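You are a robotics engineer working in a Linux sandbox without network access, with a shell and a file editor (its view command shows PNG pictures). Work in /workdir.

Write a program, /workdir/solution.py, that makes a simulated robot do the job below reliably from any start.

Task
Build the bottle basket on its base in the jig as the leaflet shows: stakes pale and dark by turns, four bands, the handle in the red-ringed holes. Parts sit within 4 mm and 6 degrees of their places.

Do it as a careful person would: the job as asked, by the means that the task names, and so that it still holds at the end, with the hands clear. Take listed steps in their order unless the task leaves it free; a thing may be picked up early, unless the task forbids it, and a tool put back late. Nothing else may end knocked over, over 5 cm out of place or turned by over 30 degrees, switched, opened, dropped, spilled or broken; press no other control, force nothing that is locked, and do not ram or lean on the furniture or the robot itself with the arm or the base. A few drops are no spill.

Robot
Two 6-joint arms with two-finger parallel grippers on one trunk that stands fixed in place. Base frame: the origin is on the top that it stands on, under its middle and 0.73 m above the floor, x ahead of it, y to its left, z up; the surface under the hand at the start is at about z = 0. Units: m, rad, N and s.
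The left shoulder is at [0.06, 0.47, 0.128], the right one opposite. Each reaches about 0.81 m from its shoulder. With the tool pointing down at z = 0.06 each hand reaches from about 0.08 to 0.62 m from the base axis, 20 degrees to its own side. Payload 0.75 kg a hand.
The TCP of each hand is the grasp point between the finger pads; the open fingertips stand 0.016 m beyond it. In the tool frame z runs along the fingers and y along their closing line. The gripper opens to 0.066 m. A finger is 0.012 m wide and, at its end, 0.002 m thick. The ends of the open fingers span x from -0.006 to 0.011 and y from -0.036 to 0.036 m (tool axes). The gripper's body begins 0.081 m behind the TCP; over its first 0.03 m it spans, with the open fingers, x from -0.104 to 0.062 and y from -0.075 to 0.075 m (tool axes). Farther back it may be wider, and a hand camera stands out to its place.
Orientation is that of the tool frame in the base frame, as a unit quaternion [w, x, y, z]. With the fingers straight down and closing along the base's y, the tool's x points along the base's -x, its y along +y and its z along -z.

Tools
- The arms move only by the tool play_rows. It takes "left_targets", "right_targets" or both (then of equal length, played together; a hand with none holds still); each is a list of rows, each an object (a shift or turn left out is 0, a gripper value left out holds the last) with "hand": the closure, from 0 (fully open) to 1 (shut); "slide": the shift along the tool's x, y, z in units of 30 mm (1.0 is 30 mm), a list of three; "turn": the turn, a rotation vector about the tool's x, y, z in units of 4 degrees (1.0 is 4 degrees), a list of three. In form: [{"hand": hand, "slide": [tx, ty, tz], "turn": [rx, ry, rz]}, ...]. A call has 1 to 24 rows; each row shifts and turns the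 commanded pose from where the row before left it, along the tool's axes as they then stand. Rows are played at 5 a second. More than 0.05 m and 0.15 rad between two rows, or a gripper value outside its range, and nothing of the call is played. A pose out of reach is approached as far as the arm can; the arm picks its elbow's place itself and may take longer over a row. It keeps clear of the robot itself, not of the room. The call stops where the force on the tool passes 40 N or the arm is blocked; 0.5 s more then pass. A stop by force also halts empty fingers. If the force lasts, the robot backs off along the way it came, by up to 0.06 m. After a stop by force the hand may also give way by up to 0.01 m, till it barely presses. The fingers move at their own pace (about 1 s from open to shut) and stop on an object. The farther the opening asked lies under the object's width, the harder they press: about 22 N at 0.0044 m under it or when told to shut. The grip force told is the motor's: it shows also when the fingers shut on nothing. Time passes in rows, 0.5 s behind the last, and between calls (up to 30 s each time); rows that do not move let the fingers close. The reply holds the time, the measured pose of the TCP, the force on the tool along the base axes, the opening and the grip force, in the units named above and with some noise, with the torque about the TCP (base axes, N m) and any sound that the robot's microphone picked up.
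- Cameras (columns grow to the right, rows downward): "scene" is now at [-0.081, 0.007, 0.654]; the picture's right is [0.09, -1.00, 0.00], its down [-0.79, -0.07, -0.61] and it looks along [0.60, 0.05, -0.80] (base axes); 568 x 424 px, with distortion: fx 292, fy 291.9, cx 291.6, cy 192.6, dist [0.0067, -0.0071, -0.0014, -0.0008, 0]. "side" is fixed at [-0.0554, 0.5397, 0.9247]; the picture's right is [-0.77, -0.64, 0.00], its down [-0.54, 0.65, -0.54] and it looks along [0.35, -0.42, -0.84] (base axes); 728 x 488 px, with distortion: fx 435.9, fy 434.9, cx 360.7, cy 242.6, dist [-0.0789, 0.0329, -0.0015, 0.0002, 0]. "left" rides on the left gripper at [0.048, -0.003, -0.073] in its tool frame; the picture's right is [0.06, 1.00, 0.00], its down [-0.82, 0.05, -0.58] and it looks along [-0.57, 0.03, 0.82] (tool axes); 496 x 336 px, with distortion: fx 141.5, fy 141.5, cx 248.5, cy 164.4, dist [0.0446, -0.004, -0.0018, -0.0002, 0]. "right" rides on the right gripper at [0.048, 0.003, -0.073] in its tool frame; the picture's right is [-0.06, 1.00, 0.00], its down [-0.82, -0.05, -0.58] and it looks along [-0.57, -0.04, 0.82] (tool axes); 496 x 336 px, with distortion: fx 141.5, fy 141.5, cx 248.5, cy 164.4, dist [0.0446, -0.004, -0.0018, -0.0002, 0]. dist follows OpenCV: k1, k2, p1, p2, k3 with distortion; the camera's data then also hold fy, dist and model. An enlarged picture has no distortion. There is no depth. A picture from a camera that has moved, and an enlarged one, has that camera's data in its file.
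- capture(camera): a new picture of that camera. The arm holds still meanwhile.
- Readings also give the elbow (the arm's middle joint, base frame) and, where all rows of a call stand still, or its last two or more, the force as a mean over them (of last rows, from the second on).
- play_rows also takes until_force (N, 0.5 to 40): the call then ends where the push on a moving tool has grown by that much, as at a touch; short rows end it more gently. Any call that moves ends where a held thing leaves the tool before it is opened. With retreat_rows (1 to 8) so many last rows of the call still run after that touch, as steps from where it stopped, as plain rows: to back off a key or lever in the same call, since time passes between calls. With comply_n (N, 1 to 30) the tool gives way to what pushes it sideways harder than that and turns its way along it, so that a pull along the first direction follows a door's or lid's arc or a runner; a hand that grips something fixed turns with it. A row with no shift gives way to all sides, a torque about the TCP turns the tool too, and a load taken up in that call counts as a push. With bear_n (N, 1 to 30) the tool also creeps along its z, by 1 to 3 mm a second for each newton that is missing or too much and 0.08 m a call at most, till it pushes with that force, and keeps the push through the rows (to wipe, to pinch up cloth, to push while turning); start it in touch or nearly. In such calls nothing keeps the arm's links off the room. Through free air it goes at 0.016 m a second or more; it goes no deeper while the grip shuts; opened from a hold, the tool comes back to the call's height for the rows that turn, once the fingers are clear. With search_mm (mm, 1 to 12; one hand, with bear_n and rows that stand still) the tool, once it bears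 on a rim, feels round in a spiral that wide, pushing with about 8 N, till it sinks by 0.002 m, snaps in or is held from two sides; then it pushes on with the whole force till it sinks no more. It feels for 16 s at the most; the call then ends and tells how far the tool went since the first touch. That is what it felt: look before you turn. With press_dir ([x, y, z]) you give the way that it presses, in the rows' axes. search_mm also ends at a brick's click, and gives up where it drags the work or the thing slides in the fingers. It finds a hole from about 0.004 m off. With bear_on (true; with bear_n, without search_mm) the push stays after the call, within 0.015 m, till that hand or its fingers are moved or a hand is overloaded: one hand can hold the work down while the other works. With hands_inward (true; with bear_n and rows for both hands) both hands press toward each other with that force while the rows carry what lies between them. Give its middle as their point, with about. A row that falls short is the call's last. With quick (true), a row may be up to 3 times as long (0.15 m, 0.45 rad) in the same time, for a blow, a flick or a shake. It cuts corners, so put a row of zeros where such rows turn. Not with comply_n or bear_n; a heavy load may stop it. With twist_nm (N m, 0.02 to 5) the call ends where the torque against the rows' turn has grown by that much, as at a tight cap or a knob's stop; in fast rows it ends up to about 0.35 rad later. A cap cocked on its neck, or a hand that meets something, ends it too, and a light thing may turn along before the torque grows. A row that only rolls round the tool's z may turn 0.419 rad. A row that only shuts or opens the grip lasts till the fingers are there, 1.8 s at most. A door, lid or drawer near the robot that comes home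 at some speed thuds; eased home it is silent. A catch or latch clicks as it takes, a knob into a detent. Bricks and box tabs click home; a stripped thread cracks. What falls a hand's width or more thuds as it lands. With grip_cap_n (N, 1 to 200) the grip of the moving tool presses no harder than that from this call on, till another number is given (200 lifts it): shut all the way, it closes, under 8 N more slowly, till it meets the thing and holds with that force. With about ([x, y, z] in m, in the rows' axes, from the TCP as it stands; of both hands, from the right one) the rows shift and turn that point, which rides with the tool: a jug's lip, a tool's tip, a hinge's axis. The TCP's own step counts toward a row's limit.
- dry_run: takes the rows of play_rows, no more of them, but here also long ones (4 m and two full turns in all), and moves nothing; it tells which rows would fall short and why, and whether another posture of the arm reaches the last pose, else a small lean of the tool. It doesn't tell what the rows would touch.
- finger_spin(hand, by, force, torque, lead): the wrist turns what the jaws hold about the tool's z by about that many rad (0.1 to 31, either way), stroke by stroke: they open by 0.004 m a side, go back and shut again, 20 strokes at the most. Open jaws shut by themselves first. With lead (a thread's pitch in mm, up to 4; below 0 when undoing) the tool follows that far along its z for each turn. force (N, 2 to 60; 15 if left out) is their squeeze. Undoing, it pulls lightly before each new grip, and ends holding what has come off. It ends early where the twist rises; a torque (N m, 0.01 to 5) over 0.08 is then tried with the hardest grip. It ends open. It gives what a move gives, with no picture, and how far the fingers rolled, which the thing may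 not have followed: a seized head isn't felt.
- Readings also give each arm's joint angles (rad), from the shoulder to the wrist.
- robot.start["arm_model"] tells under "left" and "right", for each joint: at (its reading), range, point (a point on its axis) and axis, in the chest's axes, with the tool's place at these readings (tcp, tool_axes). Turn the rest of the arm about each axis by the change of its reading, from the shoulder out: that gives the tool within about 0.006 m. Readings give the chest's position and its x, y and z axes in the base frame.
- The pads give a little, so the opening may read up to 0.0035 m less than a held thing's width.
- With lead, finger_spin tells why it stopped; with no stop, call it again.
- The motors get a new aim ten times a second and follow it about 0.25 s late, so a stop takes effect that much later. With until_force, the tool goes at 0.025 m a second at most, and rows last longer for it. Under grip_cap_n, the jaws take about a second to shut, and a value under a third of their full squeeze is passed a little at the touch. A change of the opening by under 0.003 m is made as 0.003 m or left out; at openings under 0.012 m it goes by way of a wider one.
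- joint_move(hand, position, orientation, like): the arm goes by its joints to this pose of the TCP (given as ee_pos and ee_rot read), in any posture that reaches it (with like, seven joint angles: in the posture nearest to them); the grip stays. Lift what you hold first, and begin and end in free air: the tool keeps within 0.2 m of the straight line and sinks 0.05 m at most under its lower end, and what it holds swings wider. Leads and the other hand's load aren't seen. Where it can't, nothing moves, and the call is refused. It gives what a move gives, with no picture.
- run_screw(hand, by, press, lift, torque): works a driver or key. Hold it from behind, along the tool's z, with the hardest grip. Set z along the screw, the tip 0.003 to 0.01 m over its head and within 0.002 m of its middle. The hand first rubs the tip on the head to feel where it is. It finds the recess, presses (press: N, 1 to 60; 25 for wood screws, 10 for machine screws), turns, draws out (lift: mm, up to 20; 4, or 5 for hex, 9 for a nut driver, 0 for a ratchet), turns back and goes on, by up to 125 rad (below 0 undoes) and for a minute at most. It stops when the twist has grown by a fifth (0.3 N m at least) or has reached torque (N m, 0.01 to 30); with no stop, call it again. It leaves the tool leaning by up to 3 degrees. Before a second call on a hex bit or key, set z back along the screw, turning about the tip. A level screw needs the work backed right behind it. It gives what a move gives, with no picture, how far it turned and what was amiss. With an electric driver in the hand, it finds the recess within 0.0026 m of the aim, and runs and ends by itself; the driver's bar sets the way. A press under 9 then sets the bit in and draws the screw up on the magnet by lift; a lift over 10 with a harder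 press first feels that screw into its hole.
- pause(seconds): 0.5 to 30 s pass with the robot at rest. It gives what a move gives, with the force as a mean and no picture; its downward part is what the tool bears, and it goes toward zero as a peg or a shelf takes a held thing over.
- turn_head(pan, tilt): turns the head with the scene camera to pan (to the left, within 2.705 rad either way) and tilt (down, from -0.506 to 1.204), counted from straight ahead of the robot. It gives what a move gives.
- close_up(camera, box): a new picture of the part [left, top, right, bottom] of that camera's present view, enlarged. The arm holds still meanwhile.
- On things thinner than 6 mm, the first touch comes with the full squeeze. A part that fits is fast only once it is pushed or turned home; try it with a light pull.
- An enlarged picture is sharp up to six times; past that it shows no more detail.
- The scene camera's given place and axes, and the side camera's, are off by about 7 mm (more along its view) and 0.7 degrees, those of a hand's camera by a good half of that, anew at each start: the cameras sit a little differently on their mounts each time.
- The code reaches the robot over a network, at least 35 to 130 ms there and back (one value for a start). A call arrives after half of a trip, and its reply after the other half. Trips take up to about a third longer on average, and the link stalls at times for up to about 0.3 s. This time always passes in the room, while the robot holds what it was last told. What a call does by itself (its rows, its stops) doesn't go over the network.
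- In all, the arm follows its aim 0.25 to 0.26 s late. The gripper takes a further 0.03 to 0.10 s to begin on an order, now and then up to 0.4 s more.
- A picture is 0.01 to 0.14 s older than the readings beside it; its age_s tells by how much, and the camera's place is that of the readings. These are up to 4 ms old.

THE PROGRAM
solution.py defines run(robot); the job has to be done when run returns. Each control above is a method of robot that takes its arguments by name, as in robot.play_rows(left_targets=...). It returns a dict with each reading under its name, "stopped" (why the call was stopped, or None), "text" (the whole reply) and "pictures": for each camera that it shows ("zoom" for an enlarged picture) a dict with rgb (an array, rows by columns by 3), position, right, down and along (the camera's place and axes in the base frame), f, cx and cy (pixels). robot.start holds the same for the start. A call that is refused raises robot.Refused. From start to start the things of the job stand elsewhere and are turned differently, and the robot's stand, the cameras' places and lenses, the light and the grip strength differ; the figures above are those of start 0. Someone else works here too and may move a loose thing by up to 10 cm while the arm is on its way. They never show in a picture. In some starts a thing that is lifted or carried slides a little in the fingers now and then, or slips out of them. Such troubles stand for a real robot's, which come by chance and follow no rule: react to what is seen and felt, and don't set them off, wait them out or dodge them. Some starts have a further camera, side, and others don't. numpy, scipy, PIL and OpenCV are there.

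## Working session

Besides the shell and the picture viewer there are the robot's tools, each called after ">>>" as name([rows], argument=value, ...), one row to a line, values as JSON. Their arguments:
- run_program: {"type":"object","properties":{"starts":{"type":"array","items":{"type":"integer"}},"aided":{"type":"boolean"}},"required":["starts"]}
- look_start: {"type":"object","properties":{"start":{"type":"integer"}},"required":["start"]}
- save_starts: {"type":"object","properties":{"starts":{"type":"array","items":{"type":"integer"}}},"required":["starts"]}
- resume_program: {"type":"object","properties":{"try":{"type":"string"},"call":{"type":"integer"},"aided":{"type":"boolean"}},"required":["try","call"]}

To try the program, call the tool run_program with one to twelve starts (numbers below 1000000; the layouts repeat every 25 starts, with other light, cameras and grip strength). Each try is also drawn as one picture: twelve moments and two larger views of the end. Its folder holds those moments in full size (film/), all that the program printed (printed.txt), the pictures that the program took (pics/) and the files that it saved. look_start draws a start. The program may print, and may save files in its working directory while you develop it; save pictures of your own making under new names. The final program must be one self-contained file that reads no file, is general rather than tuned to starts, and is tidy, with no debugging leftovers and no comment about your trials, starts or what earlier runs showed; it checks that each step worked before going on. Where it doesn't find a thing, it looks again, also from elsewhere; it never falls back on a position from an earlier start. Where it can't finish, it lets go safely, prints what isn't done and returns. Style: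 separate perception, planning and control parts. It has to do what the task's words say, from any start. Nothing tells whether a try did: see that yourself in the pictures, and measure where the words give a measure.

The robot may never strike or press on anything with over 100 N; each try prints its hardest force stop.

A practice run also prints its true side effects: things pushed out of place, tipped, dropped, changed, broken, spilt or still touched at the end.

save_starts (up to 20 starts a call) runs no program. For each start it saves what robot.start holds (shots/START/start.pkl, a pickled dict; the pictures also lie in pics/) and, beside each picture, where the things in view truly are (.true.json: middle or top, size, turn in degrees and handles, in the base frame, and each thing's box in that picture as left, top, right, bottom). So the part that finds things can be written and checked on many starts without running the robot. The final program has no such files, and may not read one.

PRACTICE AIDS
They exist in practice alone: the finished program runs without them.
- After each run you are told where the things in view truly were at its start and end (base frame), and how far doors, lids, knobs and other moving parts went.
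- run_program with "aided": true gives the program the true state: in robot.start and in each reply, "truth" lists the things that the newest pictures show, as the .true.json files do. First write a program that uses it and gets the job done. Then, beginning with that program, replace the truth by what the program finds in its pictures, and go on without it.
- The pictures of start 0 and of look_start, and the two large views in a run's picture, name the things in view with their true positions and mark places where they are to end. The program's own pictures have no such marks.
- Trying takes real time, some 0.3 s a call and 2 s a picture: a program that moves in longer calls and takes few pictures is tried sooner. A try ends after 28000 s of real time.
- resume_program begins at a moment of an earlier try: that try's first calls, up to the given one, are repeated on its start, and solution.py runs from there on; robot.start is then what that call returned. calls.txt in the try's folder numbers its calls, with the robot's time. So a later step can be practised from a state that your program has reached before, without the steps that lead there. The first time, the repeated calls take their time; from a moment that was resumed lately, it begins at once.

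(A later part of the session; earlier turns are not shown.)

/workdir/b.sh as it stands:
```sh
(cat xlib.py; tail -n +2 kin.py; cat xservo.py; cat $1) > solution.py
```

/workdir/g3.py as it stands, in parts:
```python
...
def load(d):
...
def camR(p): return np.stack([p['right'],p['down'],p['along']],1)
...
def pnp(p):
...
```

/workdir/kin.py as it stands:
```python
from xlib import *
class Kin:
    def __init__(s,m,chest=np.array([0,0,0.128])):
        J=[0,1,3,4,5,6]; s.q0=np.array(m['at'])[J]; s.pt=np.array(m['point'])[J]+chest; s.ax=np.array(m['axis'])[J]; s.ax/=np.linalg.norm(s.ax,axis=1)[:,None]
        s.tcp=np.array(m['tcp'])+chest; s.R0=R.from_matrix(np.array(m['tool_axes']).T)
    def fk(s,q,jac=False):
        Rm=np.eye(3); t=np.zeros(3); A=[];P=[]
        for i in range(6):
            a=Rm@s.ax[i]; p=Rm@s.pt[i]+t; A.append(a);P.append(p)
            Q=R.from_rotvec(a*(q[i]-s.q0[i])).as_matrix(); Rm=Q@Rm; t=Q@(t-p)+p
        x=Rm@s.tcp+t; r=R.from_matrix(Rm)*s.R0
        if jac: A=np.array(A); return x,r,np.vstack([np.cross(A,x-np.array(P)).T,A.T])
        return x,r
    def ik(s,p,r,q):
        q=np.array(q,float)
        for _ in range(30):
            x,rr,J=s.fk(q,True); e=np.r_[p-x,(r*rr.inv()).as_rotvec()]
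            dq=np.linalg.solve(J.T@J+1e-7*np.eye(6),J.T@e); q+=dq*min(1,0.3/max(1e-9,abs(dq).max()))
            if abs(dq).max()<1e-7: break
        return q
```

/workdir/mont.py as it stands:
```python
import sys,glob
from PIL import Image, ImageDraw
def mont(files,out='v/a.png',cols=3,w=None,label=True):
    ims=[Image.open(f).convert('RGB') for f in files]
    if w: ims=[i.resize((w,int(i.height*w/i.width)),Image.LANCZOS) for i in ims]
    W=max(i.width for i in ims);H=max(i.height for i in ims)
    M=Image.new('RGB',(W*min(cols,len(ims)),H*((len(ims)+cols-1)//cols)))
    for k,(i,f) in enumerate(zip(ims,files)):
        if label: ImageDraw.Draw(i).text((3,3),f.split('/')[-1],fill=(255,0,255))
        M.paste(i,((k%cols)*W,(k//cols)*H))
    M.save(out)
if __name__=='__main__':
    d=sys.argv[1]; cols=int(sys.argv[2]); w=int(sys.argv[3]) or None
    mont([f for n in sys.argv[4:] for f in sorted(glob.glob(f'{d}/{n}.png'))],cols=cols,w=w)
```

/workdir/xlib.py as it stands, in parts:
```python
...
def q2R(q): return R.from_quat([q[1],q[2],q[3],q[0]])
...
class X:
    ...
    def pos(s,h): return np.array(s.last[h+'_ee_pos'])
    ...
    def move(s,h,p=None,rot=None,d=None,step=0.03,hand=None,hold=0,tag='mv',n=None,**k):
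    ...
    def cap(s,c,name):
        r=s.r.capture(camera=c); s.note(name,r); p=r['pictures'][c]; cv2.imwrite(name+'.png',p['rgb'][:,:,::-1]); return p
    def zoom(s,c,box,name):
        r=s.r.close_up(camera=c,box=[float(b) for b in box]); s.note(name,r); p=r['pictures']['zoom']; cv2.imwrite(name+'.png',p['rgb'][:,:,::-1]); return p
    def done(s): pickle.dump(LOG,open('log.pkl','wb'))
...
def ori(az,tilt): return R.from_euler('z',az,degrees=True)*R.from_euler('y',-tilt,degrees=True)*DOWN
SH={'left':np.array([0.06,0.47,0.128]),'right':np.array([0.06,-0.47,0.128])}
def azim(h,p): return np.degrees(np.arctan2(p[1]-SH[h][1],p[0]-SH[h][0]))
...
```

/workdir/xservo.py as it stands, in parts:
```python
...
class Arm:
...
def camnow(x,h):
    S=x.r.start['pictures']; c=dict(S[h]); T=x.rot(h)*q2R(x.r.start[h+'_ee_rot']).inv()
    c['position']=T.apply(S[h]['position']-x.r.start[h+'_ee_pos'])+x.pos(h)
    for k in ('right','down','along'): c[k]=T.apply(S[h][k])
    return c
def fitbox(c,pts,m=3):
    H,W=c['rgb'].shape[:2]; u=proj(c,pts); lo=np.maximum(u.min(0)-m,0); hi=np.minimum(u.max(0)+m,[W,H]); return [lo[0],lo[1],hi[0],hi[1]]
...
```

```bash
cd /workdir; d=$(ls -d runs/* | tail -1); head -28 $d/printed.txt | sed 's/  */ /g; s/\.\([] ]\)/\1/g' | cut -c1-200; python3 mont.py $d 4 426 'in*' 'out*'
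```

```text
mv t 2.0 pos [0.2523 0.3482 0.2496] err mm [ 2.3 -1.8 -0.4] deg [-0.6 -0.1 0.1] F [3.1, -3.1, 2.6] op 0.066 0.1 
mv t 4.4 pos [0.3566 0.0558 0.1562] err mm [ 1.6 -4.2 0.2] deg [-0.6 0.2 -0.8] F [-4.4, -7.8, -2.0] op 0.0234 0.0 
up2: (23 -17 56) (0 -25 -37) (1 -12 32) (29 -15 65) (18 -24 51) (-6 8 -69) (1 8 -52) 
up8: (2 -6 -50) (6 -16 8) (-17 -35 -65) (-16 -36 -56) (0 -20 40) (0 -10 14) (-3 -5 50) 
diag3: (-61 26 -11) (-62 24 -12) (-62 16 -19) (-68 14 -11) (-65 18 -4) (-48 2 -11) (-60 10 -5) 
diag10: (-59 20 -6) (-66 27 -10) (-77 30 4) (-84 31 -9) (-77 25 -12) (-75 17 11) (-77 25 -3) 
mv t 76.8 pos [ 0.3972 -0.0946 0.1772] err mm [-2.8 -3.6 -4.8] deg [-0.5 0.3 0.2] F [4.2, 5.8, 1.5] op 0.0234 0.1 
 sv 0 [-3.8 -4.9 -0.8] [ 0.3 -0 -0.3] [ -1 -20 33 -0 -18 6]; sv 1 [-3.4 -3.2 -5.8] [-0.7 0.4 0.7] [ -1 -1 16 6 -0 -17]; sv 2 [ 1.3 -1.8 -1.3] [-0.5 -0.3 0 ] [ -1 1 3 -14 -2 6];
grip t 80.8 pos [ 0.4014 -0.0902 0.1272] err mm [-6.9 -6.1 -0.9] deg [ 0.2 0.6 -0.1] F [-4.8, -3.7, 0.5] op 0.0058 22.7 
mv t 81.8 pos [ 0.404 -0.0896 0.1663] err mm [ -4.3 -5.5 -11.8] deg [-1 0.9 0.1] F [0.8, 0.6, -3.0] op 0.0058 22.0 
([0.404, -0.093, 0.108], 1, -88.0, [0.045, 0.171])
mv t 83.2 pos [0.3923 0.0099 0.1737] err mm [-3.7 -9.1 -2.3] deg [-0.3 0.2 -0.4] F [-4.9, -6.7, -2.2] op 0.0058 22.1 
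 sv 0 [1.4 2.8 1.2] [ 0.6 0 -0 ] [ -2 6 -11 9 -4 -3]; sv 1 [-2.3 -2.5 9.6] [ 0.7 -0.5 0 ] [ 1 -27 18 -0 -8 1]; sv 2 [-0.9 0.3 0.2] [-0 0.1 0 ] [ 1 0 -1 2 3 -0]; sv 3 [-0.5 1.5 0.6] [ 0.3 -0.1 0.2] [ 2
[0.396 0.019 0.026] ([0.398, 0.02, 0.1], 1, -81.0, [0.037, 0.163])
mv t 87.1 pos [0.3971 0.0225 0.158 ] err mm [-0.7 -5.6 4.8] deg [ 0.3 -0.3 -0.2] F [0.2, 1.0, 2.3] op 0.0058 22.0 
 ([0.398, 0.021, 0.1], 1, -80.0, [0.037, 0.163])
mv t 88.0 pos [0.3975 0.0227 0.1564] err mm [-0.3 -5.4 6.2] deg [ 0.5 -0.3 -0.2] F [0.8, -0.2, 2.6] op 0.0058 22.2 
 ([0.399, 0.021, 0.098], 1, -80.0, [0.035, 0.161])
mv t 88.8 pos [0.3979 0.023 0.1525] err mm [ 0.1 -5.1 5.3] deg [ 0.2 -0.3 -0.2] F [0.2, 1.5, 1.7] op 0.0058 22.1 
 ([0.399, 0.021, 0.094], 1, -80.0, [0.031, 0.157])
mv t 89.5 pos [0.3976 0.0225 0.1498] err mm [-0.2 -5.6 5.6] deg [ 0.2 -0.3 -0.2] F [0.9, 0.4, 3.0] op 0.0058 22.0 
 ([0.399, 0.021, 0.091], 1, -80.0, [0.028, 0.154])
mv t 90.4 pos [0.3977 0.0226 0.1475] err mm [-0.1 -5.5 6.3] deg [ 0.3 -0.5 -0.2] F [1.3, 2.2, 4.8] op 0.0058 22.0 
 ([0.399, 0.021, 0.089], 1, -80.0, [0.026, 0.152])
mv t 91.2 pos [0.3981 0.0236 0.1471] err mm [ 0.3 -4.5 8.9] deg [ 0.6 -0.7 -0.2] F [0.8, 2.0, 5.6] op 0.0058 21.5 
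 ([0.399, 0.021, 0.089], 0, -80.0, [0.026, 0.152])
mv t 92.0 pos [0.3987 0.0245 0.147 ] err mm [ 0.9 -3.6 11.8] deg [ 1.1 -0.9 -0.2] F [1.6, 1.9, 7.3] op 0.0058 22.1 
 ([0.4, 0.022, 0.089], 1, -80.0, [0.026, 0.152])
```

View /workdir/v/a.png

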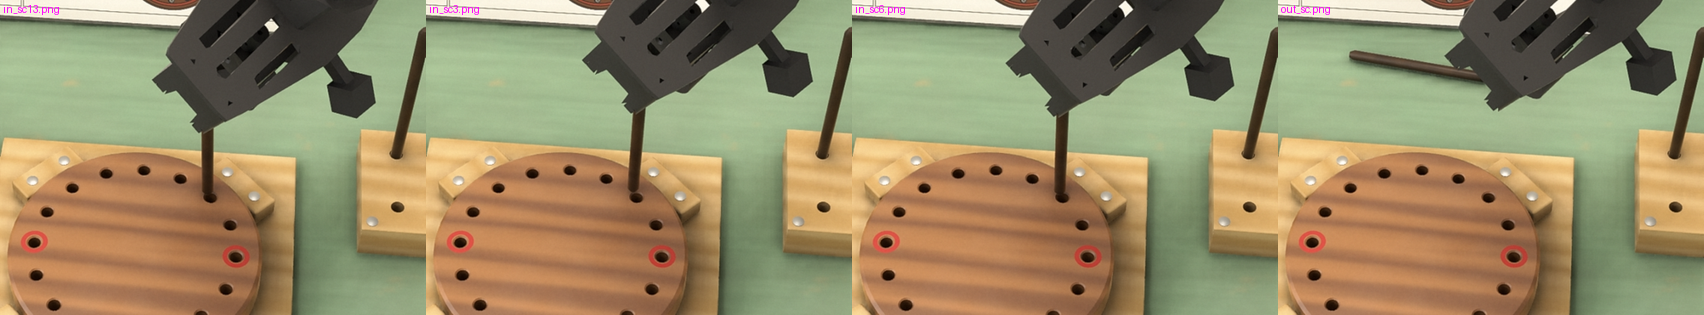

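```bash
cd /workdir; cat > e5.py <<'E'
def run(robot):
    x=X(robot); S=robot.start['pictures']
    D=np.mean([t['centre'] for t in robot.start['truth'] if t['name']=='pale stake'],0)
    B=np.array([D[0]-0.065,D[1]-0.2,0.026]); a=np.radians(np.arange(16)*22.5); ring=B+0.075*np.stack([np.cos(a),np.sin(a),0*a],1)
    x.quiet=True
    park={'left':[0.30,0.40,0.28],'right':[0.32,-0.36,0.30]}
    for h in park: x.move(h,p=x.pos(h)+[0,0,0.05]); x.move(h,p=park[h],rot=ori(azim(h,park[h]),20))
    x.cap('scene','scene_full'); x.zoom('scene',fitbox(S['scene'],ring,10),'sc_base')
    rng=np.random.default_rng(1)
    for h in ('right','left'):
        A=Arm(x,h); az0=azim(h,B); n=0; poses=[]
        while len(poses)<30:
            az=az0+rng.uniform(-50,50); t=rng.uniform(0,45); r=ori(az,t)
            d=r.apply([-np.tan(np.radians(rng.uniform(-2,18))),rng.uniform(-0.5,0.5),1.0]); z=rng.uniform(0.2,0.34)
            cam=B+d*(z-B[2])/d[2]; p=cam-r.apply([0.048,0,-0.073]); w=p-r.apply([0,0,0.2])
            if p[2]<0.17 or not 0.36<np.linalg.norm(w-SH[h])<0.57 or np.linalg.norm((p-B)[:2])>0.2 or abs(p[1]-B[1])>0.17 or p[0]>B[0]+0.07: continue
            q=A.k.ik(p,r,[np.radians(abs(az0)),0.3,1.3,0,1.0,0])
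            if q[1]<-0.2 or q[4]<0.3 or abs(q[3])>1.3: continue
            poses.append((p,r))
        for i,(p,r) in enumerate(poses):
            if i==0: x.move(h,p=[p[0],p[1],0.27],rot=ori(az0,35))
            x.move(h,p=p,rot=r,hand=0.0); x.zoom(h,fitbox(camnow(x,h),ring,6),'%s_%d'%(h,i))
        x.move(h,p=[p[0],p[1],0.27],rot=ori(az0,35)); x.move(h,p=park[h],rot=ori(azim(h,park[h]),20))
    pickle.dump((B,robot.start['arm_model']),open('B.pkl','wb'))
    x.done()
E
sh b.sh e5.py
```

```text
(no output)
```

>>> run_program(starts=[1,3,6,16], aided=true)

```text
start 1: the program ran to its end; ended at 132 s after 132 calls; force stops 0; side effects: none; picture: runs/008_start1/film.png
truly, at the start (base frame, m): pale stake middle [0.4, 0.211, 0.069], turned -90.0 degrees; pale stake middle [0.44, 0.211, 0.069], turned -90.0 degrees; pale stake middle [0.4, 0.177, 0.069], turned -90.0 degrees; pale stake middle [0.44, 0.177, 0.069], turned -90.0 degrees; pale stake middle [0.4, 0.143, 0.069], turned -90.0 degrees; pale stake middle [0.441, 0.142, 0.069], turned -90.0 degrees; pale stake middle [0.399, 0.108, 0.069], turned -90.0 degrees; pale stake middle [0.44, 0.109, 0.069], turned -90.0 degrees; dark stake middle [0.4, -0.191, 0.069], turned -90.0 degrees; dark stake middle [0.44, -0.191, 0.069], turned -90.0 degrees; dark stake middle [0.4, -0.225, 0.069], turned -90.0 degrees; dark stake middle [0.44, -0.225, 0.069], turned -90.0 degrees; dark stake middle [0.4, -0.259, 0.069], turned -90.0 degrees; dark stake middle [0.44, -0.259, 0.069], turned -90.0 degrees; black woven band middle [0.267, -0.244, 0.012], turned -125.0 degrees; striped woven band middle [0.234, 0.38, 0.012], turned 168.0 degrees
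truly, at the end (base frame, m): pale stake middle [0.4, 0.211, 0.069], turned -90.0 degrees; pale stake middle [0.44, 0.211, 0.069], turned -90.0 degrees; pale stake middle [0.4, 0.177, 0.069], turned -90.0 degrees; pale stake middle [0.44, 0.177, 0.069], turned -90.0 degrees; pale stake middle [0.4, 0.143, 0.069], turned -90.0 degrees; pale stake middle [0.441, 0.142, 0.069], turned -90.0 degrees; pale stake middle [0.399, 0.108, 0.069], turned -90.0 degrees; pale stake middle [0.44, 0.109, 0.069], turned -90.0 degrees; dark stake middle [0.4, -0.191, 0.069], turned -90.0 degrees; dark stake middle [0.44, -0.191, 0.069], turned -90.0 degrees; dark stake middle [0.4, -0.225, 0.069], turned -90.0 degrees; dark stake middle [0.44, -0.225, 0.069], turned -90.0 degrees; dark stake middle [0.4, -0.259, 0.069], turned -90.0 degrees; dark stake middle [0.44, -0.259, 0.069], turned -90.0 degrees; black woven band middle [0.267, -0.244, 0.012], turned -125.0 degrees; striped woven band middle [0.234, 0.38, 0.012], turned 168.0 degrees

start 3: the program ran to its end; ended at 131 s after 132 calls; force stops 0; side effects: none; picture: runs/008_start3/film.png
truly, at the start (base frame, m): pale stake middle [0.4, 0.311, 0.069], turned -90.0 degrees; pale stake middle [0.44, 0.311, 0.069], turned -90.0 degrees; pale stake middle [0.4, 0.277, 0.069], turned -90.0 degrees; pale stake middle [0.44, 0.277, 0.069], turned -90.0 degrees; pale stake middle [0.4, 0.243, 0.069], turned -90.0 degrees; pale stake middle [0.441, 0.242, 0.069], turned -90.0 degrees; pale stake middle [0.399, 0.208, 0.069], turned -90.0 degrees; pale stake middle [0.44, 0.209, 0.069], turned -90.0 degrees; dark stake middle [0.4, -0.091, 0.069], turned -90.0 degrees; dark stake middle [0.44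, -0.091, 0.069], turned -90.0 degrees; dark stake middle [0.4, -0.125, 0.069], turned -90.0 degrees; dark stake middle [0.44, -0.125, 0.069], turned -90.0 degrees; dark stake middle [0.4, -0.159, 0.069], turned -90.0 degrees; dark stake middle [0.44, -0.159, 0.069], turned -90.0 degrees; black woven band middle [0.147, -0.041, 0.012], turned -74.0 degrees; striped woven band middle [0.242, 0.463, 0.012], turned 166.0 degrees
truly, at the end (base frame, m): pale stake middle [0.4, 0.311, 0.069], turned -90.0 degrees; pale stake middle [0.44, 0.311, 0.069], turned -90.0 degrees; pale stake middle [0.4, 0.277, 0.069], turned -90.0 degrees; pale stake middle [0.44, 0.277, 0.069], turned -90.0 degrees; pale stake middle [0.4, 0.243, 0.069], turned -90.0 degrees; pale stake middle [0.441, 0.242, 0.069], turned -90.0 degrees; pale stake middle [0.399, 0.208, 0.069], turned -90.0 degrees; pale stake middle [0.44, 0.209, 0.069], turned -90.0 degrees; dark stake middle [0.4, -0.091, 0.069], turned -90.0 degrees; dark stake middle [0.44, -0.091, 0.069], turned -90.0 degrees; dark stake middle [0.4, -0.125, 0.069], turned -90.0 degrees; dark stake middle [0.44, -0.125, 0.069], turned -90.0 degrees; dark stake middle [0.4, -0.159, 0.069], turned -90.0 degrees; dark stake middle [0.44, -0.159, 0.069], turned -90.0 degrees; black woven band middle [0.147, -0.041, 0.012], turned -74.0 degrees; striped woven band middle [0.242, 0.463, 0.012], turned 166.0 degrees

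start 6: the program ran to its end; ended at 134 s after 132 calls; force stops 0; side effects: none; picture: runs/008_start6/film.png
truly, at the start (base frame, m): pale stake middle [0.4, 0.261, 0.069], turned -90.0 degrees; pale stake middle [0.44, 0.261, 0.069], turned -90.0 degrees; pale stake middle [0.4, 0.227, 0.069], turned -90.0 degrees; pale stake middle [0.44, 0.227, 0.069], turned -90.0 degrees; pale stake middle [0.4, 0.193, 0.069], turned -90.0 degrees; pale stake middle [0.441, 0.192, 0.069], turned -90.0 degrees; pale stake middle [0.399, 0.158, 0.069], turned -90.0 degrees; pale stake middle [0.44, 0.159, 0.069], turned -90.0 degrees; dark stake middle [0.4, -0.141, 0.069], turned -90.0 degrees; dark stake middle [0.44, -0.141, 0.069], turned -90.0 degrees; dark stake middle [0.4, -0.175, 0.069], turned -90.0 degrees; dark stake middle [0.44, -0.175, 0.069], turned -90.0 degrees; dark stake middle [0.4, -0.209, 0.069], turned -90.0 degrees; dark stake middle [0.44, -0.209, 0.069], turned -90.0 degrees; black woven band middle [0.141, -0.142, 0.012], turned 90.0 degrees; striped woven band middle [0.251, 0.396, 0.012], turned -175.0 degrees
truly, at the end (base frame, m): pale stake middle [0.4, 0.261, 0.069], turned -90.0 degrees; pale stake middle [0.44, 0.261, 0.069], turned -90.0 degrees; pale stake middle [0.4, 0.227, 0.069], turned -90.0 degrees; pale stake middle [0.44, 0.227, 0.069], turned -90.0 degrees; pale stake middle [0.4, 0.193, 0.069], turned -90.0 degrees; pale stake middle [0.441, 0.192, 0.069], turned -90.0 degrees; pale stake middle [0.399, 0.158, 0.069], turned -90.0 degrees; pale stake middle [0.44, 0.159, 0.069], turned -90.0 degrees; dark stake middle [0.4, -0.141, 0.069], turned -90.0 degrees; dark stake middle [0.44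, -0.141, 0.069], turned -90.0 degrees; dark stake middle [0.4, -0.175, 0.069], turned -90.0 degrees; dark stake middle [0.44, -0.175, 0.069], turned -90.0 degrees; dark stake middle [0.4, -0.209, 0.069], turned -90.0 degrees; dark stake middle [0.44, -0.209, 0.069], turned -90.0 degrees; black woven band middle [0.141, -0.142, 0.012], turned 90.0 degrees; striped woven band middle [0.251, 0.396, 0.012], turned -175.0 degrees

start 16: the program ran to its end; ended at 126 s after 132 calls; force stops 0; side effects: none; picture: runs/008_start16/film.png
truly, at the start (base frame, m): pale stake middle [0.35, 0.211, 0.069], turned -90.0 degrees; pale stake middle [0.39, 0.211, 0.069], turned -90.0 degrees; pale stake middle [0.35, 0.177, 0.069], turned -90.0 degrees; pale stake middle [0.39, 0.177, 0.069], turned -90.0 degrees; pale stake middle [0.35, 0.143, 0.069], turned -90.0 degrees; pale stake middle [0.391, 0.142, 0.069], turned -90.0 degrees; pale stake middle [0.349, 0.108, 0.069], turned -90.0 degrees; pale stake middle [0.39, 0.109, 0.069], turned -90.0 degrees; dark stake middle [0.35, -0.191, 0.069], turned -90.0 degrees; dark stake middle [0.39, -0.191, 0.069], turned -90.0 degrees; dark stake middle [0.35, -0.225, 0.069], turned -90.0 degrees; dark stake middle [0.39, -0.225, 0.069], turned -90.0 degrees; dark stake middle [0.35, -0.259, 0.069], turned -90.0 degrees; dark stake middle [0.39, -0.259, 0.069], turned -90.0 degrees; black woven band middle [0.088, -0.166, 0.012], turned 111.0 degrees; striped woven band middle [0.242, 0.356, 0.012], turned 122.0 degrees
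truly, at the end (base frame, m): pale stake middle [0.35, 0.211, 0.069], turned -90.0 degrees; pale stake middle [0.39, 0.211, 0.069], turned -90.0 degrees; pale stake middle [0.35, 0.177, 0.069], turned -90.0 degrees; pale stake middle [0.39, 0.177, 0.069], turned -90.0 degrees; pale stake middle [0.35, 0.143, 0.069], turned -90.0 degrees; pale stake middle [0.391, 0.142, 0.069], turned -90.0 degrees; pale stake middle [0.349, 0.108, 0.069], turned -90.0 degrees; pale stake middle [0.39, 0.109, 0.069], turned -90.0 degrees; dark stake middle [0.35, -0.191, 0.069], turned -90.0 degrees; dark stake middle [0.39, -0.191, 0.069], turned -90.0 degrees; dark stake middle [0.35, -0.225, 0.069], turned -90.0 degrees; dark stake middle [0.39, -0.225, 0.069], turned -90.0 degrees; dark stake middle [0.35, -0.259, 0.069], turned -90.0 degrees; dark stake middle [0.39, -0.259, 0.069], turned -90.0 degrees; black woven band middle [0.088, -0.166, 0.012], turned 111.0 degrees; striped woven band middle [0.242, 0.356, 0.012], turned 122.0 degrees
```

```bash
cd /workdir; ls runs; d=$(ls -d runs/* | tail -1);  python3 mont.py $d 6 284 'sc*' 'left_?' 'right_?'
```

```text
002_start0
003_start0
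004_start0
005_start0
006_start0
007_start0
008_start1
008_start16
008_start3
008_start6
```

View /workdir/v/a.png

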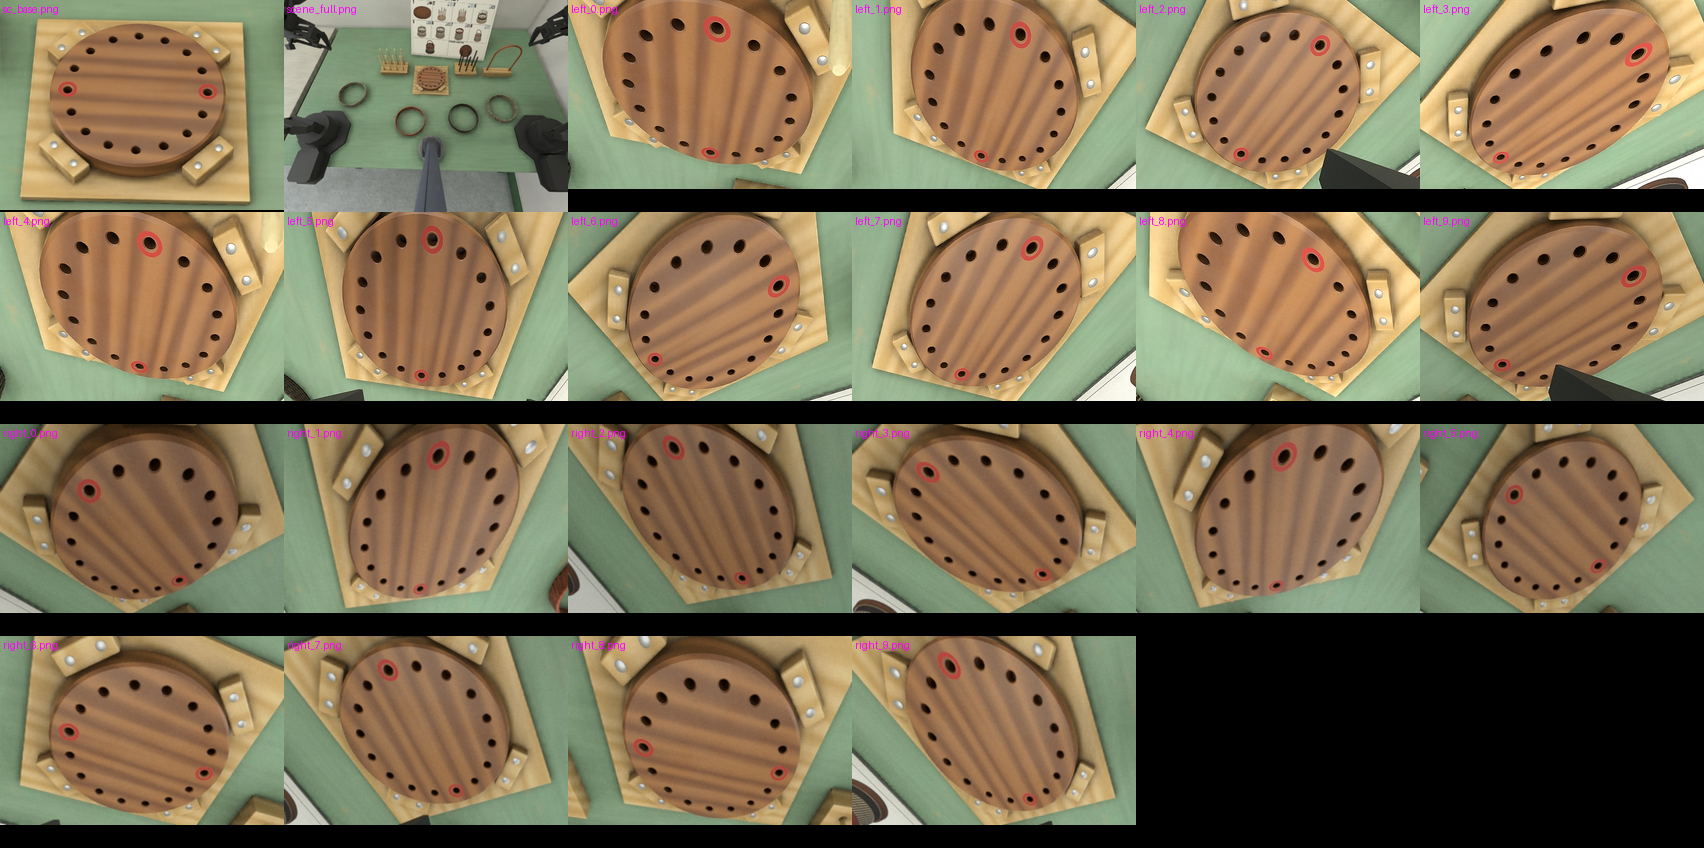

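```bash
cd /workdir; cat > g4.py <<'E'
from g3 import *
import g3
def pnp2(p,Bc):
    g3.B=Bc; g3.H=Bc+0.058*np.stack([np.cos(a),np.sin(a),0*a],1); return pnp(p)
data={}
for s in (1,3,6,16):
    d=f'runs/008_start{s}'; P=load(d); Bc,am=pickle.load(open(d+'/B.pkl','rb'))
    for h in SH:
        K=Kin(am[h]); obs=[]
        for n,p in P.items():
            if not n.startswith(h): continue
            try: x,e,k=pnp2(p,Bc)
            except Exception as ex: print(s,n,'fail'); continue
            if e>0.4 or k<12: print(s,n,e,k); continue
            r=p['read']; q=K.ik(np.array(r[h+'_ee_pos']),q2R(r[h+'_ee_rot']),np.array(r[h+'_joint angles'])[[0,1,3,4,5,6]])
            Rc=R.from_matrix(camR(p)); Rt=q2R(r[h+'_ee_rot'])
            obs.append(dict(q=q,pos=p['position']+x[:3],rot=R.from_rotvec(x[3:])*Rc,rpos=p['position'],rrot=Rc,mp=Rt.inv().apply(p['position']-r[h+'_ee_pos']),mr=Rt.inv()*Rc,x=x))
        X=np.array([o['x'] for o in obs]); print(s,h,len(obs),'mean',(X[:,:3].mean(0)*1e3).round(1),np.degrees(X[:,3:].mean(0)).round(1),'sd',(X[:,:3].std(0)*1e3).round(1),np.degrees(X[:,3:].std(0)).round(1))
        data[s,h]=(am[h],obs)
pickle.dump(data,open('calib.pkl','wb'))
E
python3 g4.py
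cat > g5.py <<'E'
from kin import *
from scipy.optimize import least_squares
data=pickle.load(open('calib.pkl','rb'))
def grav(K,q):
    x,r,J=K.fk(q,True); g=np.zeros(6)
    com=x+r.apply([-0.01,0,-0.13]); 
    Jc=J[:3]+np.cross(J[3:].T,com-x).T; g+=-9.81*0.8*Jc[2]
    return g
for (s,h),(m,obs) in data.items():
    K=Kin(m); mp=np.mean([o['mp'] for o in obs],0); mr=R.concatenate([o['mr'] for o in obs]).mean()
    G=np.array([grav(K,o['q']) for o in obs])
    for mode in (0,1,2):
        def res(z,prior=True):
            out=[]
            for o,g in zip(obs,G):
                q=o['q']+z[:6]
                if mode>=1: q=q+z[15:21]*g
                if mode>=2: q=q+z[21:27]*np.tanh(g/0.03)
                x,r=K.fk(q); c=x+r.apply(mp+z[6:9])+z[12:15]; rc=r*R.from_rotvec(z[9:12])*mr
                e=(rc*o['rot'].inv()).as_rotvec(); lever=np.array([0.355,0,0.026]); 
                out+= [(c-o['pos'])/0.0005,e/0.002]
            if prior: out.append(z/np.r_[[0.04]*6,[0.004]*3,[0.007]*3,[0.002]*3,[0.02]*6,[0.02]*6])
            return np.concatenate(out)
        z=least_squares(res,np.zeros(27),x_scale=0.01).x; e=res(z,False).reshape(-1,6)
        print(s,h[0],mode,'rms mm %.2f deg %.2f'%(np.sqrt((e[:,:3]**2).mean())*0.5,np.degrees(np.sqrt((e[:,3:]**2).mean())*0.002)),'dq',(z[:6]*1e3).round(),'cam',(z[6:9]*1e3).round(1),(z[9:12]*1e3).round(),'w',(z[12:15]*1e3).round(1),*([(z[15:21]*1e3).round()] if mode else []),*([(z[21:27]*1e3).round()] if mode>1 else []))
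E
python3 g5.py | sed 's/  */ /g; s/\.\([] ]\)/\1/g'
```

```text
1 left_3 0.11178409936062893 10
1 left_10 0.1410584337136397 9
1 left_19 0.1368870929977397 9
1 left 27 mean [-3.1 -8.5  0.2] [-0.5 -3.1 -0. ] sd [1.4 1.2 1.6] [0.7 0.3 0.7]
1 right_11 0.08598925667947603 9
1 right 29 mean [-8.4  2.4  5.2] [ 1.7  0.3 -1.6] sd [1.7 1.1 0.7] [0.4 0.6 0.6]
3 left 30 mean [-1.9 -3.3  1.9] [ 0.4 -1.6 -0.5] sd [1.7 1.1 0.9] [0.4 0.5 0.4]
3 right_7 0.09473320168630064 9
3 right 29 mean [ 0.3  4.5 -1.9] [0.9 0.4 1.8] sd [2.4 1.5 1.6] [0.8 0.9 0.7]
6 left 30 mean [-0.4 -2.   0.9] [-0.5  0.6  1.5] sd [0.5 0.7 0.5] [0.3 0.3 0.2]
6 right_11 0.12524757770152517 10
6 right 29 mean [-1.5 -5.4 -0.5] [ 0.3 -0.2  1. ] sd [2.6 0.9 1.1] [0.4 0.6 0.5]
16 left_13 0.19206878826886556 11
16 left 29 mean [-1.7 -2.7  0.2] [ 0.6 -1.3 -0.3] sd [0.7 0.6 0.6] [0.2 0.1 0.2]
16 right_12 0.10824647574582981 10
16 right 29 mean [-4.1 -3.4  4.6] [ 0.   0.6 -1.1] sd [0.9 1.5 1.4] [0.1 0.2 0.1]
1 l 0 rms mm 0.35 deg 0.09 dq [ 16 7 -7 -42 -45 13] cam [-2.7 3.2 0.2] [-6 4 -1] w [-9.6 -1.4 -0.5]
1 l 1 rms mm 0.34 deg 0.08 dq [ 15 3 13 -42 -45 13] cam [-2.5 3.2 0.2] [-6 4 -1] w [-9.4 -1.9 -0.7] [ 0 1 -7 0 3 -1]
1 l 2 rms mm 0.34 deg 0.08 dq [ 16 2 10 -42 -36 13] cam [-2.6 3.2 0.2] [-6 3 -1] w [-9.4 -1.9 -0.6] [ 0 1 -7 -1 4 -1] [ -0 1 3 0 -9 -17]
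1 r 0 rms mm 0.39 deg 0.09 dq [ -1 -2 0 11 -31 30] cam [ 0.1 0.5 -4.5] [ 4 10 1] w [-6.8 -1.3 0.6]
1 r 1 rms mm 0.38 deg 0.09 dq [ -1 -2 17 10 -31 30] cam [ 0.1 0.5 -4.8] [ 3 10 1] w [-6.7 -1.1 0.2] [-0 0 -6 -1 -3 0]
1 r 2 rms mm 0.39 deg 0.08 dq [ -1 -2 14 10 -26 30] cam [ 0.1 0.5 -4.8] [ 3 10 1] w [-6.7 -1.2 0.2] [ 0 0 -7 -3 -1 0] [-0 -0 4 0 -5 2]
3 l 0 rms mm 0.55 deg 0.12 dq [ 10 5 -2 -21 -21 -1] cam [-2 -0.6 -1.4] [-7 9 0] w [-2.6 1.1 1.3]
3 l 1 rms mm 0.53 deg 0.11 dq [ 10 6 11 -21 -24 -1] cam [-1.8 -0.6 -1.7] [-7 11 0] w [-2.7 1.2 0.6] [ 0 -0 -6 -9 14 0]
3 l 2 rms mm 0.55 deg 0.10 dq [ 11 5 9 -21 -24 -1] cam [-2 -0.6 -1.6] [-8 9 0] w [-2.6 1.3 0.9] [ -0 -0 -6 -15 17 0] [0 1 2 3 0 9]
3 r 0 rms mm 0.38 deg 0.06 dq [-13 -9 11 39 -28 -50] cam [-4.6 2.4 6.1] [ 4 8 -2] w [-3.7 -1.2 0.4]
3 r 1 rms mm 0.38 deg 0.06 dq [-13 -10 5 39 -26 -50] cam [-4.5 2.4 5.7] [ 4 10 -2] w [-3.7 -1.1 -0.4] [-0 0 2 -6 -7 0]
3 r 2 rms mm 0.38 deg 0.06 dq [-13 -8 4 39 -21 -50] cam [-4.5 2.4 5.7] [ 4 9 -2] w [-3.8 -1.1 -0.4] [-0 0 2 -7 -6 0] [-0 -2 1 0 -5 7]
6 l 0 rms mm 0.26 deg 0.08 dq [ 1 2 -2 2 -3 29] cam [-0.9 0.9 -0.1] [ 2 1 -1] w [-0.4 -0.2 0.7]
6 l 1 rms mm 0.26 deg 0.07 dq [ 0 4 -5 2 -3 28] cam [-0.9 0.9 -0.6] [ 2 3 -1] w [-0.6 -0.1 -0.2] [ 0 -1 0 -9 -4 0]
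6 l 2 rms mm 0.26 deg 0.07 dq [ 0 4 -3 2 -2 29] cam [-0.9 0.9 -0.5] [ 2 3 -1] w [-0.6 -0 -0.1] [ -0 -1 0 -11 -3 0] [ 0 1 -1 1 -1 5]
6 r 0 rms mm 0.60 deg 0.08 dq [ -5 -1 6 13 -23 -26] cam [ 3.5 -4.1 -1.4] [ 6 7 -0] w [-4.5 -1 0.8]
6 r 1 rms mm 0.59 deg 0.08 dq [ -5 -2 31 13 -23 -26] cam [ 3.6 -4.1 -1.9] [ 6 9 -0] w [-4.4 -0.7 0 ] [ 0 -0 -10 -5 3 0]
6 r 2 rms mm 0.59 deg 0.07 dq [ -5 -1 25 13 -15 -26] cam [ 3.5 -4.1 -1.9] [ 6 9 -0] w [-4.4 -0.7 0 ] [ -0 -0 -10 -6 3 0] [-0 -0 6 0 -8 3]
16 l 0 rms mm 0.29 deg 0.07 dq [ 7 8 -6 -22 -5 1] cam [ 0.2 -0.5 -1.8] [-5 3 0] w [-1.7 -1.3 0.1]
16 l 1 rms mm 0.30 deg 0.07 dq [ 7 7 -8 -22 -4 0] cam [ 0.3 -0.5 -2.1] [-5 4 0] w [-1.7 -1.3 -0.5] [ 0 0 0 -6 -4 -0]
16 l 2 rms mm 0.29 deg 0.07 dq [ 7 6 -5 -22 -4 1] cam [ 0.2 -0.5 -2.1] [-5 3 0] w [-1.7 -1.3 -0.3] [ 0 0 -0 -9 -3 -0] [ 0 1 -1 1 -1 -6]
16 r 0 rms mm 0.53 deg 0.08 dq [-3 -0 2 7 4 16] cam [ 2.9 0.9 -5.7] [ 0 -0 0] w [-0.1 -0.3 0.7]
16 r 1 rms mm 0.51 deg 0.08 dq [-3 1 31 6 4 16] cam [ 2.8 0.9 -5.8] [ 0 -0 0] w [ 0 -0.2 0.5] [ -0 -1 -11 1 4 -0]
16 r 2 rms mm 0.51 deg 0.08 dq [-3 1 26 6 5 16] cam [ 2.8 0.9 -5.8] [ 0 -0 0] w [ 0 -0.2 0.5] [ -0 -1 -12 -1 8 -0] [-0 0 6 1 -1 -0]
```

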